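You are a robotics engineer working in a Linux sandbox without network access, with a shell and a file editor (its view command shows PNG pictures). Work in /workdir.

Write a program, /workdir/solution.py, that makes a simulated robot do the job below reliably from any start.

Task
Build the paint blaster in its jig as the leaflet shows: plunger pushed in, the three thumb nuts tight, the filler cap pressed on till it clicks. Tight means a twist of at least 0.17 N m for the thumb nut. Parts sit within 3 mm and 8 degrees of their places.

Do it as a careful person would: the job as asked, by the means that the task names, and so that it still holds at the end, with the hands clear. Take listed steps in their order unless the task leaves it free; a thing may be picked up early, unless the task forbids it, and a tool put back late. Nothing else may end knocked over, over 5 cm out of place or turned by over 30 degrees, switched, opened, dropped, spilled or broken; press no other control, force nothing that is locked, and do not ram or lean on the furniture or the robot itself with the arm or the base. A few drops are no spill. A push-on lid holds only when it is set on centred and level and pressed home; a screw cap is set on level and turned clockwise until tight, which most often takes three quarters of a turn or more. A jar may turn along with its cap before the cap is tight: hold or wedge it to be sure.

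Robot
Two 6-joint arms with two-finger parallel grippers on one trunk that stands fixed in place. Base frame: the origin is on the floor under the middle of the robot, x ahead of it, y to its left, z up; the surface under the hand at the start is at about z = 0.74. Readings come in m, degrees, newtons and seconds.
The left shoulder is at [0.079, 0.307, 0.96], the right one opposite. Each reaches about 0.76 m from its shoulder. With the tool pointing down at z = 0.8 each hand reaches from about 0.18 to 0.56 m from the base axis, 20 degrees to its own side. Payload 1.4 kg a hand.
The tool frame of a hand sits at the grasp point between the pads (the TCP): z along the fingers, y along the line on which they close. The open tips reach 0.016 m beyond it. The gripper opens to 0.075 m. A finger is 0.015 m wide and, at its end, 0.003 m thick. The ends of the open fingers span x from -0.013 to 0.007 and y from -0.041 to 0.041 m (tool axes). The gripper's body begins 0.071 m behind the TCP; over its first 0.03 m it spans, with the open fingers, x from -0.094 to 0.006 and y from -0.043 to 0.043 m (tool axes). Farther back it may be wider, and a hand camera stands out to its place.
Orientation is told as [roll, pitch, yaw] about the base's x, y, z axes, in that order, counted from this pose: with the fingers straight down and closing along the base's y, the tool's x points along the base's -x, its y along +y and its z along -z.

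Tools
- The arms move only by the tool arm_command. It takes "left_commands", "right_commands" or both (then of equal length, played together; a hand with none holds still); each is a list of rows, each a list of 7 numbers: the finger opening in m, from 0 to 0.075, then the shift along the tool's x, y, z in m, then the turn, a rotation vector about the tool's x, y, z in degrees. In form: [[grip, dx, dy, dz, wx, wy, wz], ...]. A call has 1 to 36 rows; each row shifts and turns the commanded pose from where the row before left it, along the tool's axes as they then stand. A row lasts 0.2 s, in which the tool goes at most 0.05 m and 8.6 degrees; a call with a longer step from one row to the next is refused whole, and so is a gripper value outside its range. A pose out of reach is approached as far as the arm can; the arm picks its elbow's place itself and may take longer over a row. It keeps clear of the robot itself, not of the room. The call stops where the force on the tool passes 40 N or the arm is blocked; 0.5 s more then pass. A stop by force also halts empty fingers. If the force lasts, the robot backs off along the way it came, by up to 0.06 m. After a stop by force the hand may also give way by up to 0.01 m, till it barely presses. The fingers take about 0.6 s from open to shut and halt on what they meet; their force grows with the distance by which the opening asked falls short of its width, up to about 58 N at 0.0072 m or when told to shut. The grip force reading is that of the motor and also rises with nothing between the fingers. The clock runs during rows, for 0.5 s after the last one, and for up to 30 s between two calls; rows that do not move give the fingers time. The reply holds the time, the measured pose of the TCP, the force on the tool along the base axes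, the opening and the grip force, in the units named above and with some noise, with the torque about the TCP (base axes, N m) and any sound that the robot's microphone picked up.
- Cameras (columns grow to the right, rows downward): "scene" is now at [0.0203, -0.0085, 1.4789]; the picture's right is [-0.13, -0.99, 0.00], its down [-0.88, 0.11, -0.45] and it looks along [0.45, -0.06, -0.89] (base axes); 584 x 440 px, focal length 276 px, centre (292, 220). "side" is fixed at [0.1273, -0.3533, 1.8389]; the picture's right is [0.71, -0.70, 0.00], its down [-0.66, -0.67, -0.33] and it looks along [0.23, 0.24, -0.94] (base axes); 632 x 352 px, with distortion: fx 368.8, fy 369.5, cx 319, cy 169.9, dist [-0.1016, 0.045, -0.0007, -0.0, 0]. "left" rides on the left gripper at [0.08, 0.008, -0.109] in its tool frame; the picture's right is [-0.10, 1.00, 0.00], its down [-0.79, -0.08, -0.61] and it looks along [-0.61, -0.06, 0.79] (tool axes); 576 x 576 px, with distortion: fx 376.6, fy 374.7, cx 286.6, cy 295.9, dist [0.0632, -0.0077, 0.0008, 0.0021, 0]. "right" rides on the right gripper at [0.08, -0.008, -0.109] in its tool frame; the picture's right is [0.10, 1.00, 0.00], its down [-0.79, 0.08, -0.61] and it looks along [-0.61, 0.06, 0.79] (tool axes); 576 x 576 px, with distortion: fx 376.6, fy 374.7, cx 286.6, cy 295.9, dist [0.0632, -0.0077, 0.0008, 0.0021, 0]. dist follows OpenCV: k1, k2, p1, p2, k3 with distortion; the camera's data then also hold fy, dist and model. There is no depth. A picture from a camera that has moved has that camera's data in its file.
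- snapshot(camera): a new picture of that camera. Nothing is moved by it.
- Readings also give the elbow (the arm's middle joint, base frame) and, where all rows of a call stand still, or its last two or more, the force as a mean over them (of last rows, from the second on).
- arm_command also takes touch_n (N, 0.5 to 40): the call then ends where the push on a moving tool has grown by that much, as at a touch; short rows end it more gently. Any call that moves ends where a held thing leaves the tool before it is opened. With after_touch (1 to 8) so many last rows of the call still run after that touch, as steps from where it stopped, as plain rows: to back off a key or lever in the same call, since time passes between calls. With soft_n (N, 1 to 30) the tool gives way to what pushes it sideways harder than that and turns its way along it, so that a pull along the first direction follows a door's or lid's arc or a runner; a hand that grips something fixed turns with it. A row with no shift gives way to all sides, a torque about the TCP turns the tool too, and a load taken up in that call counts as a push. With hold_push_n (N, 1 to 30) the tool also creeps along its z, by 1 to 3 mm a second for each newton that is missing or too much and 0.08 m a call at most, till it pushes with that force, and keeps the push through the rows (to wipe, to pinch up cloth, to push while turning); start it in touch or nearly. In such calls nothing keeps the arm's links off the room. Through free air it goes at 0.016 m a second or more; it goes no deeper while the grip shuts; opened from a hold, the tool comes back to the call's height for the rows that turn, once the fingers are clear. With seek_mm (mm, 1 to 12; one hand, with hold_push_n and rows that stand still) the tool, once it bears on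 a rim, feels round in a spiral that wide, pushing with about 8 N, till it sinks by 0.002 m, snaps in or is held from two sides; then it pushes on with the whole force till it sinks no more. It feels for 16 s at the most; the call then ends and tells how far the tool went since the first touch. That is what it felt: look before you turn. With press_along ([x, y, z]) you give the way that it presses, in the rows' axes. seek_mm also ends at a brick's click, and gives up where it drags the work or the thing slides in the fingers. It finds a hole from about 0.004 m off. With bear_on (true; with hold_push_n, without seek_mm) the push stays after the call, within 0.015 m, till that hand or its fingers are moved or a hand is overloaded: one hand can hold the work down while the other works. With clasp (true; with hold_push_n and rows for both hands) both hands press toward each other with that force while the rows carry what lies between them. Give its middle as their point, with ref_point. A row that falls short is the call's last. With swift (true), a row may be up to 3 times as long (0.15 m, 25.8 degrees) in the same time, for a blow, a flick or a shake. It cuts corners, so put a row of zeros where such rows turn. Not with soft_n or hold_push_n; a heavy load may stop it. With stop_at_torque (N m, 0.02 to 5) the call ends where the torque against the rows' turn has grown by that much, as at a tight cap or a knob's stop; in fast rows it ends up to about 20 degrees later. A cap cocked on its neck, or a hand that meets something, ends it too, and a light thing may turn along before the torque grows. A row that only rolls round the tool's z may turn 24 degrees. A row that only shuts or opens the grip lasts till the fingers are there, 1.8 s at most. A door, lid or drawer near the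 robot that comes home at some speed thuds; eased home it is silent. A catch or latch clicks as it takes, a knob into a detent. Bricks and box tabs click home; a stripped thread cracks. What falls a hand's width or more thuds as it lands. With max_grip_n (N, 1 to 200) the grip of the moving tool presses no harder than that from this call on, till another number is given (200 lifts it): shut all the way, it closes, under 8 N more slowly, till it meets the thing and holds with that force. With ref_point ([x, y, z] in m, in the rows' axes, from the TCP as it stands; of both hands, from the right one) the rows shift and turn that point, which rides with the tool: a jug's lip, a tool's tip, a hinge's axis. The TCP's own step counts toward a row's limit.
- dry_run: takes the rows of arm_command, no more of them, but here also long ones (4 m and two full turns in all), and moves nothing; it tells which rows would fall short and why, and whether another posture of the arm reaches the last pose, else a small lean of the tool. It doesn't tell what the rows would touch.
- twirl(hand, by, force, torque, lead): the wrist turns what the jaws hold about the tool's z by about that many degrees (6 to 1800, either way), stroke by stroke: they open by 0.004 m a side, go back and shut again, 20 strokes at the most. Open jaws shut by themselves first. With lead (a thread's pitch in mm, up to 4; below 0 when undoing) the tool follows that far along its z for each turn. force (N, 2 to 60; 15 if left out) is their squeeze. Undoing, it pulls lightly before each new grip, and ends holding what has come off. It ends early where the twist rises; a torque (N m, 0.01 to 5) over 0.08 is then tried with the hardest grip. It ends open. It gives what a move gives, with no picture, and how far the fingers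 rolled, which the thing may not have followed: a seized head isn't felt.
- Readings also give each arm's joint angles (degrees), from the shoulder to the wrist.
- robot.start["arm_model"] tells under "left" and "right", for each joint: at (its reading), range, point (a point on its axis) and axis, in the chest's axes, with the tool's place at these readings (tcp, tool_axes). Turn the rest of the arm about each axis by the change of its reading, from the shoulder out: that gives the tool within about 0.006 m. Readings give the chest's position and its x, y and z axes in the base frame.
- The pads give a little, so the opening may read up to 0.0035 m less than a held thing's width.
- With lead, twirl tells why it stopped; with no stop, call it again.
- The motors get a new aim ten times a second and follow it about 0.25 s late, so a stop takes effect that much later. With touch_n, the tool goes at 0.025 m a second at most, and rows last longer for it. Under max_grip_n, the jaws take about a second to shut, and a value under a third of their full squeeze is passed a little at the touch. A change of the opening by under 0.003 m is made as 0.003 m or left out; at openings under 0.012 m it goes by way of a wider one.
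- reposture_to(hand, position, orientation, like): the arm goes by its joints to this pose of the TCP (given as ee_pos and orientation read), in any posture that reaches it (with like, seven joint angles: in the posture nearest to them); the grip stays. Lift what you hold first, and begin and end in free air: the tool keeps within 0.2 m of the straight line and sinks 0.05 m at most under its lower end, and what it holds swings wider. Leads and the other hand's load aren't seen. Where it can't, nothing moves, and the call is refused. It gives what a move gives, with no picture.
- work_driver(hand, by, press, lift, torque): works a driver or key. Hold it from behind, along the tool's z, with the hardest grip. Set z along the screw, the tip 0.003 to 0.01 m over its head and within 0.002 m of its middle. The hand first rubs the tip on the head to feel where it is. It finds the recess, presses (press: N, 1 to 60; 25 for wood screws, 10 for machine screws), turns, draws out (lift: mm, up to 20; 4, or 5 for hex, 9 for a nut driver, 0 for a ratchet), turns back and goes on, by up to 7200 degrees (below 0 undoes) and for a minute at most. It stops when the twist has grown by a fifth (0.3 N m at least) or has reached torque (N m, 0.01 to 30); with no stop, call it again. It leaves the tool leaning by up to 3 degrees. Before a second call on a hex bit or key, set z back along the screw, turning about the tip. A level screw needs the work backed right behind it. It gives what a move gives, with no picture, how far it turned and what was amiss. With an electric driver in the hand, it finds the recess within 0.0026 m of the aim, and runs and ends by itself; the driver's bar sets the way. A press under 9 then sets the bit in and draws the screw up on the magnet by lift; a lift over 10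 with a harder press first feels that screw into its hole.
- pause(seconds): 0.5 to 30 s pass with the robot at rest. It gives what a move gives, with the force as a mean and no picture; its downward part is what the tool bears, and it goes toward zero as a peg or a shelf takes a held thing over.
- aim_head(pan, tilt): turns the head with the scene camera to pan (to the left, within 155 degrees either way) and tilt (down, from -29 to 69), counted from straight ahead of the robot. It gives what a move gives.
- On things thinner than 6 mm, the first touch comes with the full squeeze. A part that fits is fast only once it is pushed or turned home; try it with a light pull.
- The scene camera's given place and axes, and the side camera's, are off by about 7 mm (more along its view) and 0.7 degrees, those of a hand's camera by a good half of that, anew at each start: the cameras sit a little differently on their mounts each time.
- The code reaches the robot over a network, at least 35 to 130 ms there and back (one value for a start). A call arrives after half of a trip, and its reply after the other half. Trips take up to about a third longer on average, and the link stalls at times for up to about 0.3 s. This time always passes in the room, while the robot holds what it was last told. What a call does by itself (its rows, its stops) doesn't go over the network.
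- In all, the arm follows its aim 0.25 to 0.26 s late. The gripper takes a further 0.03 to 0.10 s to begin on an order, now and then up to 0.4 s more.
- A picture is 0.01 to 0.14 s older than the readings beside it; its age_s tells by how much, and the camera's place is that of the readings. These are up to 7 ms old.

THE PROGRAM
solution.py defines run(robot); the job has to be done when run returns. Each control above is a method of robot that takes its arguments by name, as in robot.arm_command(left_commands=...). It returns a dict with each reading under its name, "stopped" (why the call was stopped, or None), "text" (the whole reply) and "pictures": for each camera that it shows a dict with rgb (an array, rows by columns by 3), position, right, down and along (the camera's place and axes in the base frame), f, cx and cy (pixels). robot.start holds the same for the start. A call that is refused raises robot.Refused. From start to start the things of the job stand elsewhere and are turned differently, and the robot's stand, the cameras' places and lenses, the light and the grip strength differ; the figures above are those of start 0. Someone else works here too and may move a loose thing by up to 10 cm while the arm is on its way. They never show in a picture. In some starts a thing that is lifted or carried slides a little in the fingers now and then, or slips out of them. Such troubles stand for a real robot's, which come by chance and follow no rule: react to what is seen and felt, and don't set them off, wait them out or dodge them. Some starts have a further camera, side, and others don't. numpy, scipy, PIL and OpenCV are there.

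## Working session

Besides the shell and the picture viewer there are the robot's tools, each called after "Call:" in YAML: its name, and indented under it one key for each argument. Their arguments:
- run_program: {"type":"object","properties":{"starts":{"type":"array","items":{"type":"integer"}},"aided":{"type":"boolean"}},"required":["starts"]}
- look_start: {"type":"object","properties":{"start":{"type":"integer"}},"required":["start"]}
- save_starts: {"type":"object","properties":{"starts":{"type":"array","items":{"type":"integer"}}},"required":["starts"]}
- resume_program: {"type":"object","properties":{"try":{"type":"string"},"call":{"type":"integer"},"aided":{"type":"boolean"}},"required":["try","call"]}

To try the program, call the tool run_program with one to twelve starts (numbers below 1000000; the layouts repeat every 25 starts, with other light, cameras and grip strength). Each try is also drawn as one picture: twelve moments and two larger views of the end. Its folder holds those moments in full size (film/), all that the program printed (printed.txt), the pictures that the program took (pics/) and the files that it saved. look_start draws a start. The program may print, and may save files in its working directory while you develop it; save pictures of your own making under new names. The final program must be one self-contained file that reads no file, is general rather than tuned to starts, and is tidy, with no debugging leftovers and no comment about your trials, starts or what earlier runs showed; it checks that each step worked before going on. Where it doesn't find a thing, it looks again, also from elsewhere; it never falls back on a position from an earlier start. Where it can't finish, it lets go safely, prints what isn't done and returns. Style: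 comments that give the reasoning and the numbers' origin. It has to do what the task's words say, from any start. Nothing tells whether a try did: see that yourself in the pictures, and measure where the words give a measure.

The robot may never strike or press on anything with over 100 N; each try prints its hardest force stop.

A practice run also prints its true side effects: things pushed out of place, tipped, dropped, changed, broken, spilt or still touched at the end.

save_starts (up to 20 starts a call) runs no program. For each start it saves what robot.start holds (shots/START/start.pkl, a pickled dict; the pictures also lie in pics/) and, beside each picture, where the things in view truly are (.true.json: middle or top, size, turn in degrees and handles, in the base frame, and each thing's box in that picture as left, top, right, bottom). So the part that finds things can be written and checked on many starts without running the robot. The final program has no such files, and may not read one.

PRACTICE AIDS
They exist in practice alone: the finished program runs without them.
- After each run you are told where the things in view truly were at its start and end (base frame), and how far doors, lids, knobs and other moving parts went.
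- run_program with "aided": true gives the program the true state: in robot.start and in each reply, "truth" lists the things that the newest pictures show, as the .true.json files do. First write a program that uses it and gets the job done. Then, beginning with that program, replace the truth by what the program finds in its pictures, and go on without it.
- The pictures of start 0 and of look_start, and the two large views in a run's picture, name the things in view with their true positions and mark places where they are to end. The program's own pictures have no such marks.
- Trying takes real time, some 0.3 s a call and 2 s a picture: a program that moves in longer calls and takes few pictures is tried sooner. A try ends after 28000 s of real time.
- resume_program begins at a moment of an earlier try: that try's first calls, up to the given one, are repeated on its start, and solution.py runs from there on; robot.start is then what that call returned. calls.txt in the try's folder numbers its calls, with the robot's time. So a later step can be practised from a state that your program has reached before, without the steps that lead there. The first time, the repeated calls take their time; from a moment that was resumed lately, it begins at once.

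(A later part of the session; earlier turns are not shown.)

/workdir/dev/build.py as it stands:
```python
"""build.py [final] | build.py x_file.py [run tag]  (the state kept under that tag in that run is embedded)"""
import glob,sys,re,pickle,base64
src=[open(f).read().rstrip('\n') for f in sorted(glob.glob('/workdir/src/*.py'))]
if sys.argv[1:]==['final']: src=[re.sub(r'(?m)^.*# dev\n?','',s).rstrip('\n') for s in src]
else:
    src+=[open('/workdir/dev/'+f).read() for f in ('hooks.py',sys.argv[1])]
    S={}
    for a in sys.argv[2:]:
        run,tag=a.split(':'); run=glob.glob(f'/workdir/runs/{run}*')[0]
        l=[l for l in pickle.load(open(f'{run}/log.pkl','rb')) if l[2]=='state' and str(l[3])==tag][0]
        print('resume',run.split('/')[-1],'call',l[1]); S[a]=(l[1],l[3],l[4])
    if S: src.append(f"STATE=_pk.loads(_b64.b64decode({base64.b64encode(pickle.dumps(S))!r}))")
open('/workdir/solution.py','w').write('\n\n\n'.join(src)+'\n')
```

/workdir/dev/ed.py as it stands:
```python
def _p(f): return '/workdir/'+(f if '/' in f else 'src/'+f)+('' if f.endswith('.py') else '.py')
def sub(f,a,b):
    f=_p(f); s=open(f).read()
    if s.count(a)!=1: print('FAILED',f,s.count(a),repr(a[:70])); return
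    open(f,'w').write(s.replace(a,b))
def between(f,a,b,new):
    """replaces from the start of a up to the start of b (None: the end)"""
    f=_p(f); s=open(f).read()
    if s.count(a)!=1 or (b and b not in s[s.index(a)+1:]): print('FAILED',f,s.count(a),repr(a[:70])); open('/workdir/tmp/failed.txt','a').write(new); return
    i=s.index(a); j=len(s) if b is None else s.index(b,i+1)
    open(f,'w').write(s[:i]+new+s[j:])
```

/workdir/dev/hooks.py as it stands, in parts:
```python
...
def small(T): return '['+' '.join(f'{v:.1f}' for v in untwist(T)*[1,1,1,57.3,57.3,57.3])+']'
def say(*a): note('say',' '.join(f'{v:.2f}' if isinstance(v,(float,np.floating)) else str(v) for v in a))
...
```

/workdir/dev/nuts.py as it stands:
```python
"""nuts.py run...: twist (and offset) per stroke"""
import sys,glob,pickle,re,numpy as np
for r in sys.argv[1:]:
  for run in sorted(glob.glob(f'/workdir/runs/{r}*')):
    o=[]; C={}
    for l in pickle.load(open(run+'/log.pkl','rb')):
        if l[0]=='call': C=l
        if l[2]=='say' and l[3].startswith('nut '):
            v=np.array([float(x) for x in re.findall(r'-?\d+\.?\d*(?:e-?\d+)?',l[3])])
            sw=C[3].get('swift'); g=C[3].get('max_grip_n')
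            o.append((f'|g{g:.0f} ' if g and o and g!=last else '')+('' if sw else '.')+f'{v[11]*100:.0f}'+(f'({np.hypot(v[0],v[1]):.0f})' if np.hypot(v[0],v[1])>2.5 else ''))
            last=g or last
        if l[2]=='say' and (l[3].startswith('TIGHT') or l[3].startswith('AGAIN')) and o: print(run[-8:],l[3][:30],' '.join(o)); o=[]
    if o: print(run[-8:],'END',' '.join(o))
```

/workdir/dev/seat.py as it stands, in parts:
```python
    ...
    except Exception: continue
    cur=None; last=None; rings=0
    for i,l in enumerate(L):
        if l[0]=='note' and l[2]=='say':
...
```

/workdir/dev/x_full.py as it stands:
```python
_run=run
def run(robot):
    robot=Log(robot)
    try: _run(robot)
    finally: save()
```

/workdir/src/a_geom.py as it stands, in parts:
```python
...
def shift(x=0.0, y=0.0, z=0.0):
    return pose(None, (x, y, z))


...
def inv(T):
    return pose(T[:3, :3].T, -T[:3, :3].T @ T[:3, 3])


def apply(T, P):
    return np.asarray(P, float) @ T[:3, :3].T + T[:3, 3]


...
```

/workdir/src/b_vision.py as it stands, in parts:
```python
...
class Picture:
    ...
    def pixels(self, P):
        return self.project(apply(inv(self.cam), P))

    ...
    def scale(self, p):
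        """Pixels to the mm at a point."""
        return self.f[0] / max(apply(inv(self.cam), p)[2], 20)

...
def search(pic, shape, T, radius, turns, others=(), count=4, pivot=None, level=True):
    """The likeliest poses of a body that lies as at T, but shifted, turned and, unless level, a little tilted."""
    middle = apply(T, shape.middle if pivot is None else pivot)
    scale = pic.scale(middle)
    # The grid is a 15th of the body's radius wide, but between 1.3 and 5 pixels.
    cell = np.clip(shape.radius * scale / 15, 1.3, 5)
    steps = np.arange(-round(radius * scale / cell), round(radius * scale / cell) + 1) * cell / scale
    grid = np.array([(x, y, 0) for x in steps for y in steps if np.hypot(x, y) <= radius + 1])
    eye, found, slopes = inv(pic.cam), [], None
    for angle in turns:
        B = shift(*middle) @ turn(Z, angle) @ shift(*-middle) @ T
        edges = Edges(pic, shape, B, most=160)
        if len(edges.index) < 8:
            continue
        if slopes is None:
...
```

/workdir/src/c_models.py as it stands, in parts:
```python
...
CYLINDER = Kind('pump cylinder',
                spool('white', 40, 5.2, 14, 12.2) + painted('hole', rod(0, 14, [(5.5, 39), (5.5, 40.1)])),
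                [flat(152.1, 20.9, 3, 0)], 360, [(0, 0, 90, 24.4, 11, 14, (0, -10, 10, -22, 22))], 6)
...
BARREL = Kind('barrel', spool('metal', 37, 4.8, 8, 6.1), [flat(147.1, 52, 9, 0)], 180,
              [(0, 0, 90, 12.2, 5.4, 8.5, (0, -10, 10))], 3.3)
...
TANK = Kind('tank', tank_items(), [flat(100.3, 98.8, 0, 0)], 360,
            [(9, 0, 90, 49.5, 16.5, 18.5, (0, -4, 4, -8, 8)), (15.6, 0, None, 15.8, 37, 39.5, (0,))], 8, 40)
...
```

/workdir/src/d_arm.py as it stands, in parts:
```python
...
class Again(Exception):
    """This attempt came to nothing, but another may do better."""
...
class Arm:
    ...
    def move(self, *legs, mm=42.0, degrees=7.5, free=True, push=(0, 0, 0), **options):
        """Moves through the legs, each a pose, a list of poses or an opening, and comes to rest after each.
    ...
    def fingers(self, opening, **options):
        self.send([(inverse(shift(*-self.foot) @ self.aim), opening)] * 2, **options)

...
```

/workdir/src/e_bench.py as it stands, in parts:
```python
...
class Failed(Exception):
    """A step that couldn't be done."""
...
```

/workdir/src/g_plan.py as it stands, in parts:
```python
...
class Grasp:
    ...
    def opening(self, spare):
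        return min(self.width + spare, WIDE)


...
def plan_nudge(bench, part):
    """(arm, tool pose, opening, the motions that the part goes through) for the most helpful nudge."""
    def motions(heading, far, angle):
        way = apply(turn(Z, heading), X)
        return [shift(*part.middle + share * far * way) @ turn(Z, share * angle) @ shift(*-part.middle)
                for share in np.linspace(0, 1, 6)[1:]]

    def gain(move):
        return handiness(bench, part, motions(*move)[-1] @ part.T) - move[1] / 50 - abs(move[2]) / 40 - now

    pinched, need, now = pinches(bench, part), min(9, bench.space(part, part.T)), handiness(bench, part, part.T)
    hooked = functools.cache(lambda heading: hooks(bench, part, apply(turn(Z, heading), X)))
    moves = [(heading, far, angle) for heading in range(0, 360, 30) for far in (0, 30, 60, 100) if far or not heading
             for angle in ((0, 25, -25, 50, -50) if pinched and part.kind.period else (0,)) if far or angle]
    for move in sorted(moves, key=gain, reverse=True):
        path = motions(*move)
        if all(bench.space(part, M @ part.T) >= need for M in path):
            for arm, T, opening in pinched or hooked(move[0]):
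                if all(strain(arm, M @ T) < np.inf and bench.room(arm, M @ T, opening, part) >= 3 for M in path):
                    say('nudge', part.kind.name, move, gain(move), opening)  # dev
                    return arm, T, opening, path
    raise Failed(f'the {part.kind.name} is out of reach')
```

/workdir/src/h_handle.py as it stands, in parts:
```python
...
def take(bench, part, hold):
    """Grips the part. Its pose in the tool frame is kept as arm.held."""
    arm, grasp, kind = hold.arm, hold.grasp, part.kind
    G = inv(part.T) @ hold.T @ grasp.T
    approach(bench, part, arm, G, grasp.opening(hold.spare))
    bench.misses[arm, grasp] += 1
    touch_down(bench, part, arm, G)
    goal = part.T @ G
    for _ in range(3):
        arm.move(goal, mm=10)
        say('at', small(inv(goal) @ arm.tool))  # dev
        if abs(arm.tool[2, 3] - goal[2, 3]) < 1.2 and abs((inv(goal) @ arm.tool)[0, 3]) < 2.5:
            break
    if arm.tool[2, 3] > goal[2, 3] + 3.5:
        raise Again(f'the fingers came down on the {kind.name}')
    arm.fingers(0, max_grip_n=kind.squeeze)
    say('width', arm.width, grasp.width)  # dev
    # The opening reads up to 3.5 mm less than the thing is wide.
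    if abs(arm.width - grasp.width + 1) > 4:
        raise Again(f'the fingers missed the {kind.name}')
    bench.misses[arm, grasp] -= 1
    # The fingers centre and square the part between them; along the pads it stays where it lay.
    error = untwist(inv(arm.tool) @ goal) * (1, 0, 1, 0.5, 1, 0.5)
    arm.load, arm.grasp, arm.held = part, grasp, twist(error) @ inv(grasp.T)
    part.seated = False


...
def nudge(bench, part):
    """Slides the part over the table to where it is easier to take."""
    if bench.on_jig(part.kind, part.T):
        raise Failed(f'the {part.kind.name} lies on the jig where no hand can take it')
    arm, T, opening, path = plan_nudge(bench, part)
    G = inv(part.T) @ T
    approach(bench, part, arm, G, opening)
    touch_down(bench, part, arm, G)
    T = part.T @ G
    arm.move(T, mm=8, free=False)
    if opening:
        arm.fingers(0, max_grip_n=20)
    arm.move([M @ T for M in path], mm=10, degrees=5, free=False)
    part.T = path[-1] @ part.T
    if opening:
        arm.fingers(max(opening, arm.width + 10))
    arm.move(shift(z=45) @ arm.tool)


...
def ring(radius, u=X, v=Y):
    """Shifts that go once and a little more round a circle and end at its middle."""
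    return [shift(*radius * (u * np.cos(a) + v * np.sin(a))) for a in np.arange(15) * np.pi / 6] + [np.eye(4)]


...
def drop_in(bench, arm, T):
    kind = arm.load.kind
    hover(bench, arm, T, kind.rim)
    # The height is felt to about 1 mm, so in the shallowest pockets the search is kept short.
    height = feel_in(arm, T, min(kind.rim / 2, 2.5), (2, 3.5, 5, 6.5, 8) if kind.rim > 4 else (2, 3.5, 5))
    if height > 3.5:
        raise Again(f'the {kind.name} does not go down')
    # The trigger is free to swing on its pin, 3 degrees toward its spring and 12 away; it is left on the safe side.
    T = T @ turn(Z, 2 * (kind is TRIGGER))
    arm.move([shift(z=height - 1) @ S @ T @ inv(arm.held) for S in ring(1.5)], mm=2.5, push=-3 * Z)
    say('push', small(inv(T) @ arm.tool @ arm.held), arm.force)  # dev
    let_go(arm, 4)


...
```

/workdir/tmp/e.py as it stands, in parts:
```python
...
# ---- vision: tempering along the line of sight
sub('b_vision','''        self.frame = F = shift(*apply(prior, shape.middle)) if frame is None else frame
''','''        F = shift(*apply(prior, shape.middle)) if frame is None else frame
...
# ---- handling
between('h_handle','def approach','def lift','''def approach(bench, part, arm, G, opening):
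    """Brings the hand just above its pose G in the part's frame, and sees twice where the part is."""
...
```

```bash
cd /workdir/dev; ./R <<'E'
from ed import *
sub('b_vision','''        """Pixels to the mm at a point."""
        return self.f[0] / max(apply(inv(self.cam), p)[2], 20)''','''        """Pixels to the mm at a point; for one beside the picture, as at the picture's corner."""
        p = apply(inv(self.cam), p)
        return self.f[0] / max(p[2], 0.65 * np.linalg.norm(p), 20)''')
sub('b_vision','''    # The grid is a 15th of the body's radius wide, but between 1.3 and 5 pixels.
    cell = np.clip(shape.radius * scale / 15, 1.3, 5)
''','''    # The grid's mesh is a 15th of the body's radius, but between 1.3 and 5 pixels; it has 121 lines at most.
    cell = max(np.clip(shape.radius * scale / 15, 1.3, 5), radius * scale / 60)
''')
sub('g_plan',"raise Failed(f'the {part.kind.name} is out of reach')","raise Again(f'the {part.kind.name} is out of reach')")
sub('h_handle',"raise Failed(f'the {part.kind.name} lies on the jig","raise Again(f'the {part.kind.name} lies on the jig")
sub('h_handle','''    arm.fingers(0, max_grip_n=kind.squeeze)
    say('width\'''','''    if kind is TANK and grasp.width < 20:
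        # The filler neck is only 6 mm high, so the tips are set right down on the tank beside it.
        arm.move(grasp.opening(8), shift(z=-4) @ goal, mm=4, free=False)
        say('at', small(inv(goal) @ arm.tool), arm.force)  # dev
    arm.fingers(0, max_grip_n=kind.squeeze)
    say('width\'''')
sub('h_handle','''    arm.move([shift(z=height - 1) @ S @ T @ inv(arm.held) for S in ring(1.5)], mm=2.5, push=-3 * Z)
''','''    # A tube that still feels high may have gone in with one end only; a stroke along it lets the other follow.
    along = T[:3, 0] * (4 if kind in (CYLINDER, BARREL) and height > 1.2 else 1)
    arm.move([shift(z=height - 1) @ S @ T @ inv(arm.held) for S in ring(1.5, along, T[:3, 1])], mm=2.5, push=-3 * Z)
''')
sub('dev/nuts.py',"import","last=None\nimport") if open('/workdir/dev/nuts.py').read().count('import')==1 else print(open('/workdir/dev/nuts.py').read())
E
python nuts.py 028 | tail -30
```

```text
start130 TIGHT 21 1 .-0 |g30 -2 0 -3 4 -1 1 1 -1 0 4 2 1 -4 2 0 1 11 8 6 3 10 |g36 -2 .22 .14 .19 .16 .21(3) .14 .15 .36 |g38 -0 .22
start130 TIGHT 21 1 .-2(3) |g30 5 6 7 -2 4 1 4 2(3) -6 7(3) 8 14(3) 8 16 9 6 6 16 10 14 14(6) |g36 0 .29 .25 .22(3) .27(3) .13 .23 .14 .26 |g38 -3(4) .12 .32 .8 .26 .35(3)
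start130 TIGHT 15 8 .-4 |g30 1(5) 6(4) -2(4) 5(4) 4 2(3) 2(3) 9 8(5) 5(5) 7(6) 8(7) 5(7) -5(4) 9(7) |g36 -0(5) |g38 -4 .10 .6 .14(3) .8 .6 .7 .2 |g40 1(3) .2(3) .1(3) .1(3) .7(4) .4(4) .5(4) .5(4) |g42 2 .3(3) .0 .-4(3) .-3(3) .6(3) .2(3) |g44 -2(4) .-11(6) .3(4) .3(4) .5(4) .3(4) .3(5) .7(5) .9(4) |g46 4(6) |g48 3 .12 .7 .14 .22 .20 .43 .38 |g50 6(5) |g52 -12 .22 .36
start131 TIGHT 19 0 .6 |g30 7 -2 6 4 4 1(3) 7 4 -3 5 2 6 4 6 4 6 18 9 7(7) |g36 -2 .25 .8 .33 .13 .33 .9 .31
start131 TIGHT 17 1 .-3 |g30 -3 1 2 1 -3 1 2 -1 1 -4 3 0 1 0 -4 1 17 |g36 0(3) .24 .-2 .20 .5 .10 .12 .26 .9 |g38 8 .11 .15 .20 .17 .22
start131 TIGHT 21 2 .-3 |g30 3(3) 5(3) 3 9 5 5 2 5 5 8 7 5 7 4 11 0 7 15 11 15 10 |g36 -1 .33 .20 .30(3) .24(3) .15(3) .21(3) .10 .23 |g38 2 .13(4) .20 .23(4) .16(3) .22 .19 .18 |g40 1 .29
start132 TIGHT 18 0 .3 |g30 2 -6 -0(3) 18 3 5 5 5 3(3) 3 2 10(3) 10 -1(3) 11 -3 -1 26(3) |g36 7(3) .20(5) .25(5) .23(4) .28(5) .23(3) .41(3)
start132 TIGHT 18 0 .-4(3) |g30 3 2 1 2 3 -3 -3 3 -1 -6 9(3) 1 6 -3 1 4 15(3) -2(19) |g36 1 .29 .37 .4 .30(3)
start132 TIGHT 21 4 .2(3) |g30 4 2(5) 8(3) 11 10 7 6 9 6 5 10 3 5 4 5 5 1 4 11(3) 17 28(3) |g36 4(6) |g38 -0(8) |g40 -1(8) |g42 5(6) |g44 -3 .32 .30 .50
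start133 TIGHT 15 2 .-2 |g30 7 -1 0 6 -2 3 6 -1 -4 2 3 -1 3 2 17(5) |g36 4(3) .-4(4) .-1(5) .-2(5) .-3(4) .6(4) .-1(5) .-6(4) .-0(4) |g38 3 .7 .7 .9 .11 .12 .2 .10 |g40 3 .3 .7 .32 .33 .14 .26
start133 TIGHT 18 0 .-1(3) |g30 8 15 13 -1 5 6 4 14 3 1 5 1 -0 3 -5 3 11 2(19) |g36 3(3) .19(3) .34 .24 .34 .20 .29
start133 TIGHT 15 3 .2 |g30 -0(6) 11(6) -5(5) 3(6) 2(6) 11(5) 10(5) 14(5) 12(4) 1(5) 4(5) 3(4) 0(7) 3(6) 9(6) |g36 5 .0(4) .7(4) .7(5) .7(4) .3(5) .6(5) .3(6) .10(7) |g38 -2(3) .8(5) .8(6) .8(5) .4(5) .7(6) .6(6) .1(7) |g40 -1 .5(3) .-0(4) .10(3) .20(3) .20(3) .25(3) .34(3) |g42 -2(4) .10(5) .32(5)
start134 TIGHT 18 3 .-11 |g30 4 0 3 12 -5 10 9 1 3(6) 3 3 -1 -4 -2(4) 6 -1 10(3) 20 |g36 5(6) |g38 -0 .10 .24 .22 .4(3) .25 .21 .21 |g40 4(5) |g42 -1 .29
start134 TIGHT 19 3 .3 |g30 5(4) 10 6(3) 3 4 4 1 2 9 10 -3 8(3) 9 8 3 9 10 14 -1(19) |g36 11(6) |g38 -9(7) |g40 -3(5) |g42 -17(3) .29 .19 .31 .28(3)
start134 TIGHT 17 0 .4 |g30 2 5 5 0 8 16 3 1 3 -6 5 -6 6 1 2 5 20 |g36 1 .31 .19 .29 .24 .13 .40
start137 TIGHT 18 0 .-1 |g30 2 0 1 3 6 5 -2 8 -4 -1 1 2 6 7 1 1 0 20(7) |g36 -6 .25 .31 .28(3)
start137 TIGHT 19 1 .-3 |g30 3(3) -1 3 10 2 -6 7 2 11 9 -1(3) 4 8 6 2(4) 8 8 13(3) -1(18) |g36 4 .10 .12(3) .13(4) .23(4) .26(5) .46(6) |g38 -1(3) .16(4) .29(4)
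start137 TIGHT 17 0 .-1(3) |g30 -5(3) 2(3) -2 2 3 -2(3) 2 6(3) 1 9 3 2 2 5 0 -2 17 |g36 11(3) .33 .30 .28Traceback (most recent call last):
  File "/workdir/dev/nuts.py", line 7, in <module>
    for l in pickle.load(open(run+'/log.pkl','rb')):
                         ~~~~^^^^^^^^^^^^^^^^^^^^^
FileNotFoundError: [Errno 2] No such file or directory: '/workdir/runs/028_start144/log.pkl'
```

```bash
cd /workdir/dev; python build.py x_full.py; python -c "import ast;ast.parse(open('/workdir/solution.py').read())"
```

```text
(no output)
```

Call:
run_program:
  starts: [139,140,141,142,143,160,163,169]
  aided: true

```text
start 139: the program ran to its end; ended at 1547 s after 650 calls; force stops 0; side effects: none; picture: runs/029_start139/film.png
truly, at the start (base frame, m): pump cylinder middle [0.57, -0.362, 0.754], turned -26.0 degrees; blaster plunger middle [0.73, 0.439, 0.749], turned -35.0 degrees; valve block middle [0.554, -0.264, 0.753], turned 161.0 degrees; blaster barrel middle [0.417, -0.189, 0.748], turned 47.0 degrees; nozzle middle [0.565, -0.429, 0.749], turned -175.0 degrees; blaster trigger middle [0.668, -0.063, 0.746], turned -139.0 degrees; trigger spring middle [0.68, 0.106, 0.746], turned 31.0 degrees; air chamber middle [0.345, -0.146, 0.753], turned 158.0 degrees; blaster tank middle [0.584, 0.216, 0.761], turned 91.0 degrees; blaster cover middle [0.424, 0.388, 0.754], turned 94.0 degrees; filler cap middle [0.416, -0.42, 0.746], turned -116.0 degrees; thumb nut middle [0.34, 0.028, 0.745], turned 74.0 degrees; thumb nut middle [0.526, -0.186, 0.745], turned -119.0 degrees; thumb nut middle [0.369, -0.26, 0.745], turned 32.0 degrees; studded blaster shell middle [0.475, 0.016, 0.771], turned -90.0 degrees
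truly, at the end (base frame, m): pump cylinder middle [0.502, -0.033, 0.765], turned -90.0 degrees; blaster plunger middle [0.502, -0.079, 0.765], turned -89.0 degrees; valve block middle [0.516, 0.028, 0.763], turned -90.0 degrees; nozzle middle [0.533, -0.094, 0.765], turned -90.0 degrees; blaster trigger middle [0.485, 0.061, 0.765], turned -89.0 degrees; blaster tank middle [0.574, 0.02, 0.769], turned -89.0 degrees; blaster cover middle [0.476, 0.015, 0.779], turned -90.0 degrees; filler cap middle [0.58, 0.005, 0.788], turned -100.0 degrees; thumb nut middle [0.535, 0.102, 0.788], turned 57.0 degrees; thumb nut middle [0.415, 0.11, 0.788], turned 54.0 degrees; thumb nut middle [0.515, -0.087, 0.788], turned 98.0 degrees
The blaster is built.
calls 650 cpu 145 MB 261

start 140: the program ran to its end; ended at 1660 s after 702 calls; force stops 0; side effects: none; picture: runs/029_start140/film.png
truly, at the start (base frame, m): pump cylinder middle [0.496, -0.489, 0.754], turned -35.0 degrees; blaster plunger middle [0.608, 0.438, 0.749], turned 144.0 degrees; valve block middle [0.35, -0.306, 0.753], turned 105.0 degrees; blaster barrel middle [0.429, -0.212, 0.748], turned -153.0 degrees; nozzle middle [0.5, -0.267, 0.749], turned 79.0 degrees; blaster trigger middle [0.568, -0.198, 0.746], turned -40.0 degrees; trigger spring middle [0.527, 0.225, 0.746], turned -135.0 degrees; air chamber middle [0.424, -0.378, 0.753], turned -87.0 degrees; blaster tank middle [0.217, 0.106, 0.761], turned 162.0 degrees; blaster cover middle [0.305, 0.431, 0.754], turned -132.0 degrees; filler cap middle [0.6, -0.018, 0.746], turned 48.0 degrees; thumb nut middle [0.603, -0.071, 0.745], turned -173.0 degrees; thumb nut middle [0.226, -0.002, 0.745], turned 163.0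 degrees; thumb nut middle [0.229, -0.368, 0.745], turned -116.0 degrees; studded blaster shell middle [0.375, 0.017, 0.771], turned -90.0 degrees; plunger rest middle [0.5, 0.365, 0.745], turned -90.0 degrees
truly, at the end (base frame, m): pump cylinder middle [0.401, -0.032, 0.765], turned -90.0 degrees; blaster plunger middle [0.4, -0.077, 0.765], turned -91.0 degrees; valve block middle [0.415, 0.028, 0.763], turned -90.0 degrees; blaster barrel middle [0.431, -0.028, 0.765], turned -90.0 degrees; nozzle middle [0.431, -0.094, 0.765], turned -90.0 degrees; blaster trigger middle [0.384, 0.062, 0.765], turned -91.0 degrees; trigger spring middle [0.41, 0.082, 0.765], turned -90.0 degrees; air chamber middle [0.349, 0.103, 0.764], turned -103.0 degrees; blaster tank middle [0.473, 0.019, 0.769], turned -90.0 degrees; blaster cover middle [0.375, 0.017, 0.779], turned -90.0 degrees; filler cap middle [0.478, 0.004, 0.788], turned 105.0 degrees; thumb nut middle [0.434, 0.103, 0.788], turned -150.0 degrees; thumb nut middle [0.314, 0.111, 0.788], turned 103.0 degrees; thumb nut middle [0.413, -0.086, 0.788], turned -90.0 degrees; plunger rest middle [0.5, 0.365, 0.745], turned -90.0 degrees
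trigger: the trigger does not go down; trying again
The blaster is built.
calls 702 cpu 170 MB 260

start 141: the program ran to its end; ended at 1327 s after 538 calls; force stops 0; side effects: none; picture: runs/029_start141/film.png
truly, at the start (base frame, m): pump cylinder middle [0.539, -0.407, 0.754], turned 80.0 degrees; blaster plunger middle [0.687, 0.272, 0.752], turned -175.0 degrees; valve block middle [0.666, -0.068, 0.753], turned 1.0 degrees; blaster barrel middle [0.611, -0.456, 0.748], turned -132.0 degrees; nozzle middle [0.69, -0.475, 0.749], turned -19.0 degrees; blaster trigger middle [0.384, -0.449, 0.746], turned -170.0 degrees; trigger spring middle [0.542, 0.201, 0.746], turned -72.0 degrees; air chamber middle [0.344, -0.23, 0.753], turned -112.0 degrees; blaster tank middle [0.621, 0.147, 0.761], turned -2.0 degrees; blaster cover middle [0.391, 0.274, 0.754], turned 85.0 degrees; filler cap middle [0.455, -0.355, 0.746], turned 52.0 degrees; thumb nut middle [0.454, -0.277, 0.745], turned 51.0 degrees; thumb nut middle [0.336, 0.015, 0.745], turned -76.0 degrees; thumb nut middle [0.35, -0.312, 0.745], turned -152.0 degrees; studded blaster shell middle [0.475, -0.034, 0.771], turned -90.0 degrees
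truly, at the end (base frame, m): pump cylinder middle [0.501, -0.082, 0.765], turned -91.0 degrees; blaster plunger middle [0.5, -0.126, 0.765], turned -91.0 degrees; valve block middle [0.515, -0.021, 0.763], turned -91.0 degrees; blaster barrel middle [0.532, -0.077, 0.765], turned -91.0 degrees; nozzle middle [0.531, -0.144, 0.765], turned -91.0 degrees; blaster trigger middle [0.485, 0.014, 0.765], turned -96.0 degrees; trigger spring middle [0.511, 0.032, 0.765], turned -90.0 degrees; air chamber middle [0.45, 0.054, 0.764], turned -103.0 degrees; blaster tank middle [0.574, -0.03, 0.769], turned -91.0 degrees; blaster cover middle [0.475, -0.033, 0.779], turned -90.0 degrees; filler cap middle [0.578, -0.045, 0.788], turned 87.0 degrees; thumb nut middle [0.415, 0.062, 0.788], turned 128.0 degrees; thumb nut middle [0.535, 0.053, 0.788], turned -91.0 degrees; thumb nut middle [0.513, -0.136, 0.788], turned -139.0 degrees
pump cylinder: the pump cylinder is not where it was; trying again
The blaster is built.
calls 538 cpu 119 MB 240

start 142: the program ran to its end; ended at 1871 s after 728 calls; force stops 0; side effects: none; picture: runs/029_start142/film.png
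truly, at the start (base frame, m): pump cylinder middle [0.558, -0.137, 0.754], turned 153.0 degrees; blaster plunger middle [0.621, 0.345, 0.752], turned -10.0 degrees; valve block middle [0.291, -0.098, 0.753], turned -65.0 degrees; blaster barrel middle [0.659, -0.231, 0.748], turned -127.0 degrees; nozzle middle [0.484, -0.322, 0.749], turned 75.0 degrees; blaster trigger middle [0.623, 0.028, 0.746], turned 83.0 degrees; trigger spring middle [0.515, 0.247, 0.746], turned -11.0 degrees; air chamber middle [0.364, -0.403, 0.753], turned 17.0 degrees; blaster tank middle [0.598, 0.173, 0.761], turned -93.0 degrees; blaster cover middle [0.344, 0.345, 0.754], turned -84.0 degrees; filler cap middle [0.269, -0.285, 0.746], turned -125.0 degrees; thumb nut middle [0.289, 0.014, 0.745], turned 75.0 degrees; thumb nut middle [0.469, -0.134, 0.745], turned -51.0 degrees; thumb nut middle [0.571, -0.228, 0.745], turned -32.0 degrees; studded blaster shell middle [0.425, 0.067, 0.771], turned -90.0 degrees
truly, at the end (base frame, m): pump cylinder middle [0.451, 0.018, 0.765], turned -90.0 degrees; blaster plunger middle [0.451, -0.026, 0.765], turned -90.0 degrees; blaster barrel middle [0.483, 0.023, 0.765], turned -90.0 degrees; nozzle middle [0.483, -0.044, 0.765], turned -90.0 degrees; blaster trigger middle [0.435, 0.112, 0.765], turned -92.0 degrees; air chamber middle [0.4, 0.153, 0.764], turned 77.0 degrees; blaster tank middle [0.524, 0.071, 0.769], turned -90.0 degrees; blaster cover middle [0.425, 0.067, 0.779], turned -90.0 degrees; filler cap middle [0.529, 0.056, 0.788], turned 163.0 degrees; thumb nut middle [0.485, 0.153, 0.788], turned 59.0 degrees; thumb nut middle [0.465, -0.036, 0.788], turned -7.0 degrees; thumb nut middle [0.365, 0.161, 0.788],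 turned -132.0 degrees
pump cylinder: the pump cylinder is not where it was; trying again
plunger: the plunger is beyond this grasp; trying again
barrel: the barrel is not where it was; trying again
barrel: the barrel is out of reach; trying again
barrel: the barrel is not where it was; trying again
barrel: the barrel is beyond this grasp; trying again
barrel: the barrel is out of reach; trying again
barrel: the barrel is out of reach; trying again
barrel: the barrel is not where it was; trying again
barrel: the barrel is out of reach; trying again
barrel: the barrel is out of reach; trying again
trigger: the trigger is beyond this grasp; trying again
The blaster is built.
calls 728 cpu 327 MB 274

start 143: the program ran to its end; ended at 2419 s after 897 calls; force stops 0; side effects: none; picture: runs/029_start143/film.png
truly, at the start (base frame, m): pump cylinder middle [0.545, -0.321, 0.754], turned 1.0 degrees; blaster plunger middle [0.55, 0.383, 0.749], turned 103.0 degrees; valve block middle [0.424, -0.244, 0.753], turned -103.0 degrees; blaster barrel middle [0.672, -0.43, 0.748], turned -25.0 degrees; nozzle middle [0.468, -0.401, 0.749], turned 3.0 degrees; blaster trigger middle [0.523, -0.484, 0.746], turned -125.0 degrees; trigger spring middle [0.651, 0.172, 0.746], turned -140.0 degrees; air chamber middle [0.439, -0.33, 0.753], turned 77.0 degrees; blaster tank middle [0.664, -0.004, 0.761], turned -93.0 degrees; blaster cover middle [0.414, 0.252, 0.754], turned 88.0 degrees; filler cap middle [0.357, -0.246, 0.746], turned -68.0 degrees; thumb nut middle [0.335, -0.046, 0.745], turned -49.0 degrees; thumb nut middle [0.519, -0.271, 0.745], turned 97.0 degrees; thumb nut middle [0.346, -0.353, 0.745], turned -116.0 degrees; studded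 blaster shell middle [0.475, -0.034, 0.771], turned -90.0 degrees
truly, at the end (base frame, m): pump cylinder middle [0.484, -0.066, 0.771], turned -82.0 degrees; blaster plunger middle [0.49, -0.114, 0.771], turned -82.0 degrees; valve block middle [0.489, -0.005, 0.77], turned -82.0 degrees; blaster barrel middle [0.513, -0.06, 0.773], turned 97.0 degrees; nozzle middle [0.522, -0.123, 0.771], turned -83.0 degrees; blaster trigger middle [0.523, -0.484, 0.746], turned -125.0 degrees; trigger spring middle [0.502, 0.037, 0.764], turned -88.0 degrees; air chamber middle [0.414, 0.061, 0.77], turned 85.0 degrees; blaster tank middle [0.664, -0.004, 0.761], turned -93.0 degrees; blaster cover middle [0.414, 0.252, 0.754], turned 88.0 degrees; filler cap middle [0.357, -0.246, 0.746], turned -68.0 degrees; thumb nut middle [0.335, -0.046, 0.745], turned -49.0 degrees; thumb nut middle [0.519, -0.271, 0.745], turned 97.0 degrees; thumb nut middle [0.346, -0.353, 0.745], turned -116.0 degrees
valve block: the valve block is not where it was; trying again
spring: the spring is not in its place; trying again
spring: the spring lies on the jig where no hand can take it; trying again
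spring: the fingers came down on the spring; trying again
spring: the spring lies on the jig where no hand can take it; trying again
spring: the spring is not in its place; trying again
spring: the fingers came down on the spring; trying again
spring: the spring lies on the jig where no hand can take it; trying again
spring: the spring lies on the jig where no hand can take it; trying again
Stopped: the spring is nowhere to be seen
Not fitted: spring, trigger, tank, cover, thumb nut, thumb nut, thumb nut, filler cap
calls 897 cpu 729 MB 289

start 160: the program ran to its end; ended at 1624 s after 693 calls; force stops 0; side effects: none; picture: runs/029_start160/film.png
truly, at the start (base frame, m): pump cylinder middle [0.359, -0.241, 0.754], turned 5.0 degrees; blaster plunger middle [0.63, 0.321, 0.749], turned -54.0 degrees; valve block middle [0.479, -0.32, 0.753], turned 117.0 degrees; blaster barrel middle [0.265, -0.211, 0.748], turned -44.0 degrees; nozzle middle [0.268, -0.311, 0.749], turned -77.0 degrees; blaster trigger middle [0.477, -0.151, 0.746], turned 85.0 degrees; trigger spring middle [0.525, 0.269, 0.746], turned -58.0 degrees; air chamber middle [0.597, -0.088, 0.753], turned -178.0 degrees; blaster tank middle [0.243, 0.176, 0.761], turned -101.0 degrees; blaster cover middle [0.278, 0.37, 0.754], turned -88.0 degrees; filler cap middle [0.56, -0.193, 0.746], turned -83.0 degrees; thumb nut middle [0.571, 0.038, 0.745], turned 138.0 degrees; thumb nut middle [0.222, -0.018, 0.745], turned 160.0 degrees; thumb nut middle [0.282, -0.402, 0.745], turned 129.0 degrees; studded blaster shell middle [0.375, 0.066, 0.771], turned -90.0 degrees; plunger rest middle [0.5, 0.415, 0.745], turned -90.0 degrees
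truly, at the end (base frame, m): pump cylinder middle [0.401, 0.018, 0.765], turned -90.0 degrees; blaster plunger middle [0.401, -0.027, 0.765], turned -90.0 degrees; valve block middle [0.415, 0.079, 0.763], turned -90.0 degrees; blaster barrel middle [0.431, 0.023, 0.765], turned 90.0 degrees; nozzle middle [0.432, -0.043, 0.765], turned -90.0 degrees; blaster trigger middle [0.384, 0.113, 0.765], turned -93.0 degrees; air chamber middle [0.349, 0.153, 0.764], turned -103.0 degrees; blaster tank middle [0.473, 0.071, 0.769], turned -90.0 degrees; blaster cover middle [0.375, 0.068, 0.779], turned -90.0 degrees; filler cap middle [0.56, -0.193, 0.746], turned -83.0 degrees; thumb nut middle [0.433, 0.154, 0.788], turned 120.0 degrees; thumb nut middle [0.313, 0.162, 0.793], turned -172.0 degrees; thumb nut middle [0.413, -0.035, 0.788], turned 125.0 degrees; plunger rest middle [0.5, 0.415, 0.745], turned -90.0 degrees
air chamber: the air chamber is not where it was; trying again
pump cylinder: the pump cylinder does not go down; trying again
trigger: the fingers came down on the trigger; trying again
trigger: the fingers came down on the trigger; trying again
thumb nut: the thumb nut has come off its stud; trying again
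Stopped: the thumb nut is nowhere to be seen
Not fitted: thumb nut, filler cap
calls 693 cpu 201 MB 298

start 163: the program ran to its end; ended at 1578 s after 646 calls; force stops 0; side effects: none; picture: runs/029_start163/film.png
truly, at the start (base frame, m): pump cylinder middle [0.403, -0.362, 0.754], turned 110.0 degrees; blaster plunger middle [0.561, 0.262, 0.749], turned -85.0 degrees; valve block middle [0.578, -0.181, 0.753], turned 136.0 degrees; blaster barrel middle [0.226, -0.29, 0.748], turned -133.0 degrees; nozzle middle [0.485, -0.207, 0.749], turned -100.0 degrees; blaster trigger middle [0.294, -0.26, 0.746], turned 180.0 degrees; trigger spring middle [0.442, 0.249, 0.746], turned -97.0 degrees; air chamber middle [0.253, -0.021, 0.753], turned -119.0 degrees; blaster tank middle [0.571, 0.131, 0.761], turned 155.0 degrees; blaster cover middle [0.288, 0.412, 0.754], turned -115.0 degrees; filler cap middle [0.386, -0.159, 0.746], turned -28.0 degrees; thumb nut middle [0.571, 0.027, 0.745], turned -149.0 degrees; thumb nut middle [0.398, -0.239, 0.745], turned -64.0 degrees; thumb nut middle [0.267, -0.158, 0.745], turned -144.0 degrees; plunger rest middle [0.5, 0.415, 0.745], turned -90.0 degrees; studded blaster shell middle [0.375, 0.066, 0.771], turned -90.0 degrees
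truly, at the end (base frame, m): pump cylinder middle [0.4, 0.019, 0.765], turned -90.0 degrees; blaster plunger middle [0.4, -0.028, 0.765], turned -90.0 degrees; valve block middle [0.414, 0.079, 0.763], turned -90.0 degrees; blaster barrel middle [0.431, 0.024, 0.765], turned -90.0 degrees; nozzle middle [0.431, -0.043, 0.765], turned -90.0 degrees; blaster trigger middle [0.384, 0.113, 0.765], turned -91.0 degrees; trigger spring middle [0.409, 0.133, 0.765], turned -90.0 degrees; air chamber middle [0.348, 0.153, 0.764], turned -103.0 degrees; blaster tank middle [0.473, 0.07, 0.769], turned -91.0 degrees; blaster cover middle [0.375, 0.068, 0.779], turned -90.0 degrees; filler cap middle [0.478, 0.055, 0.788], turned -58.0 degrees; thumb nut middle [0.313, 0.162, 0.788], turned -122.0 degrees; thumb nut middle [0.413, -0.035, 0.788], turned -11.0 degrees; thumb nut middle [0.433, 0.154, 0.788], turned 132.0 degrees; plunger rest middle [0.5, 0.415, 0.745], turned -90.0 degrees
cover: stopped in row 5 (left hand): the held thing left the tool; the commanded pose is now the measured one; trying again
thumb nut: the thumb nut is not where it was; trying again
thumb nut: the thumb nut is not where it was; trying again
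thumb nut: the thumb nut is not where it was; trying again
thumb nut: the thumb nut is not where it was; trying again
thumb nut: the thumb nut is not where it was; trying again
The blaster is built.
calls 646 cpu 153 MB 252

start 169: the program ran to its end; ended at 1348 s after 617 calls; force stops 1, the hardest at 40 N; side effects: none; picture: runs/029_start169/film.png
truly, at the start (base frame, m): pump cylinder middle [0.591, -0.107, 0.754], turned -37.0 degrees; blaster plunger middle [0.719, 0.419, 0.749], turned -38.0 degrees; valve block middle [0.363, -0.201, 0.753], turned -129.0 degrees; blaster barrel middle [0.298, -0.28, 0.748], turned -162.0 degrees; nozzle middle [0.485, -0.269, 0.749], turned -85.0 degrees; blaster trigger middle [0.291, 0.059, 0.746], turned -27.0 degrees; air chamber middle [0.582, 0.09, 0.753], turned 19.0 degrees; blaster tank middle [0.369, 0.327, 0.761], turned -105.0 degrees; blaster cover middle [0.407, 0.559, 0.754], turned 89.0 degrees; filler cap middle [0.399, -0.139, 0.746], turned -171.0 degrees; thumb nut middle [0.315, -0.071, 0.745], turned -133.0 degrees; thumb nut middle [0.588, -0.343, 0.745], turned 104.0 degrees; thumb nut middle [0.445, -0.184, 0.745], turned -175.0 degrees; plunger rest middle [0.55, 0.465, 0.745], turned -90.0 degrees
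truly, at the end (base frame, m): pump cylinder middle [0.451, 0.069, 0.765], turned -90.0 degrees; blaster plunger middle [0.73, 0.429, 0.749], turned -15.0 degrees; valve block middle [0.464, 0.129, 0.764], turned -91.0 degrees; blaster barrel middle [0.298, -0.28, 0.748], turned -162.0 degrees; nozzle middle [0.485, -0.269, 0.749], turned -85.0 degrees; blaster trigger middle [0.291, 0.059, 0.746], turned -27.0 degrees; air chamber middle [0.398, 0.203, 0.764], turned -103.0 degrees; blaster tank middle [0.369, 0.327, 0.761], turned -105.0 degrees; blaster cover middle [0.407, 0.559, 0.754], turned 89.0 degrees; filler cap middle [0.399, -0.139, 0.746], turned -171.0 degrees; thumb nut middle [0.315, -0.071, 0.745], turned -133.0 degrees; thumb nut middle [0.588, -0.343, 0.745], turned 104.0 degrees; thumb nut middle [0.445, -0.184, 0.745], turned -175.0 degrees; plunger rest middle [0.519, 0.466, 0.745], turned -103.0 degrees
valve block: the fingers came down on something; trying again
valve block: the valve block is not where it was; trying again
valve block: the fingers came down on something; trying again
plunger: the plunger is beyond this grasp; trying again
plunger: stopped in row 14 (left hand): the arm was blocked; the commanded pose is now the measured one; trying again
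plunger: the plunger is beyond this grasp; trying again
plunger: the robot found a pose out of reach; trying again
plunger: stopped in row 10 (left hand): the force on the tool passed its limit at 40 N (the readings are from after the stop); the commanded pose is now the measured one; trying again
plunger: the plunger is beyond this grasp; trying again
plunger: the plunger is not where it was; trying again
plunger: the fingers came down on something; trying again
plunger: the plunger is not where it was; trying again
plunger: the plunger is not where it was; trying again
Stopped: the plunger is nowhere to be seen
Not fitted: plunger, nozzle, barrel, spring, trigger, tank, cover, thumb nut, thumb nut, thumb nut, filler cap
calls 617 cpu 248 MB 281
```

```bash
cd /workdir/dev; ./P 029_start169 40 330 'PLAN|AGAIN|nudge|touched|take |>>' | cut -c1-210
```

```text
49 PLAN air chamber left 35 42 True
51 take air chamber 22 0.72 [0.8 -1.2 -0.8 0 0 0.5]
53 take air chamber 0 0.72 [0.3 0.2 -0.5 -0.1 0.1 -0.1]
54 touched 0.82
70 PLAN valve block left 35 30 True
72 take valve block 22 0.56 [3.7 8.5 6 0.9 -0.5 0.5]
74 take valve block 0 0.43 [-0.6 -0.1 7.2 0.8 -0.3 0.7]
75 AGAIN valve block the fingers came down on something
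83 PLAN valve block right 0 30 False
85 take valve block 22 0.60 [2.4 -0.5 -0.5 0 -0.3 0.7]
87 take valve block 0 0.62 [0.2 0.4 -0.9 0.1 -0.4 -0.1]
88 touched -1.13
98 PLAN valve block left 10 30 True
101 take valve block 22 0.03 [11.7 -9.7 -0.2 0 0 -3.6]
101 AGAIN valve block the valve block is not where it was
109 PLAN valve block left 20 30 True
112 take valve block 22 0.57 [2.9 6.6 3.7 0.6 -0.5 0.2]
114 take valve block 0 0.52 [0.7 0.3 4.7 0.9 -0.4 0.4]
115 AGAIN valve block the fingers came down on something
123 PLAN valve block right 0 30 False
125 take valve block 22 0.56 [1.5 0.6 0.2 -0.1 -0.2 -1.2]
127 take valve block 0 0.54 [-0.7 -1.2 0.2 -0.2 -0.3 0.2]
128 touched 0.45
138 PLAN valve block left 10 30 True
141 take valve block 22 0.63 [2.4 1.1 1.4 0.1 -0.3 1.3]
143 take valve block 0 0.55 [1.8 1.6 2.3 0.3 -0.4 -0.4]
144 touched 6.18
212 PLAN pump cylinder right 35 24.40 False
214 take pump cylinder 22 0.39 [-3.4 1.5 -4 -0.2 -0.3 -0.3]
216 take pump cylinder 0 0.61 [2.6 0.7 -2.8 -0.1 -0.8 0.2]
217 touched -2.03
228 PLAN pump cylinder right 20 24.40 True
230 take pump cylinder 22 0.60 [-1.5 1.3 -0.9 0.3 0.1 -0.1]
232 take pump cylinder 0 0.59 [-1.8 -1 -1.1 0.4 0.4 -0.1]
233 touched -1.77
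249 nudge plunger (210, 100, 25) 58.26 36.60
252 take plunger 22 0.42 [12.6 1.8 -2.5 0.1 -0.2 2.8]
254 take plunger 0 0.70 [0.6 5.1 -2.2 -0.1 0.3 -3.5]
255 touched -4.15
264 PLAN plunger left 46 9.60 False
266 take plunger 22 0.71 [5.9 3 -1.8 0 0.4 0]
268 take plunger 0 0.67 [-0.3 0.8 -5.3 -0.1 0.8 -0]
268 AGAIN plunger the plunger is beyond this grasp
271 nudge plunger (180, 100, 25) 29.21 28.58
272 >> left joints allow a turn about the tool's z of: [110, -120] stops so far: 1 stopped in row 14 (left hand): the arm was blocked; the commanded pose is now the measu
272 AGAIN plunger stopped in row 14 (left hand): the arm was blocked; the commanded pose is now the measured one
273 >> left joints allow a turn about the tool's z of: [120, -110] stops so far: 2 stopped in row 9 (left hand): the arm was blocked; the commanded pose is now the measur
277 PLAN plunger left 46 9.60 False
279 take plunger 22 0.64 [1.9 4.8 -2.8 -0.1 0.2 -0.1]
279 AGAIN plunger the plunger is beyond this grasp
282 AGAIN plunger the robot found a pose out of reach
282 nudge plunger (180, 100, 25) 29.49 28.58
283 >> left joints allow a turn about the tool's z of: [110, -120] stops so far: 3, the hardest at 40 N stopped in row 10 (left hand): the force on the tool passed its li
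283 AGAIN plunger stopped in row 10 (left hand): the force on the tool passed its limit at 40 N (the readings are from after the stop); the commanded pose is now the meas
290 PLAN plunger left 46 9.60 False
292 take plunger 22 0.71 [5.3 3.6 -1.2 0 0.3 -0.2]
292 AGAIN plunger the plunger is beyond this grasp
295 nudge plunger (180, 100, 25) 32.08 28.58
297 take plunger 22 0.01 [-1.4 3 -0.2 0 0 14.6]
297 AGAIN plunger the plunger is not where it was
298 >> left joints allow a turn about the tool's z of: [120, -110] stops so far: 4, the hardest at 40 N stopped in row 9 (left hand): the arm was blocked; the commanded p
302 nudge plunger (180, 100, 25) 25.85 28.58
304 take plunger 22 0.71 [0.3 1.4 -0.5 -0.1 0.5 0]
306 take plunger 0 0.61 [1.9 -1.1 -0.9 0 0.1 -0.3]
307 AGAIN plunger the fingers came down on something
```

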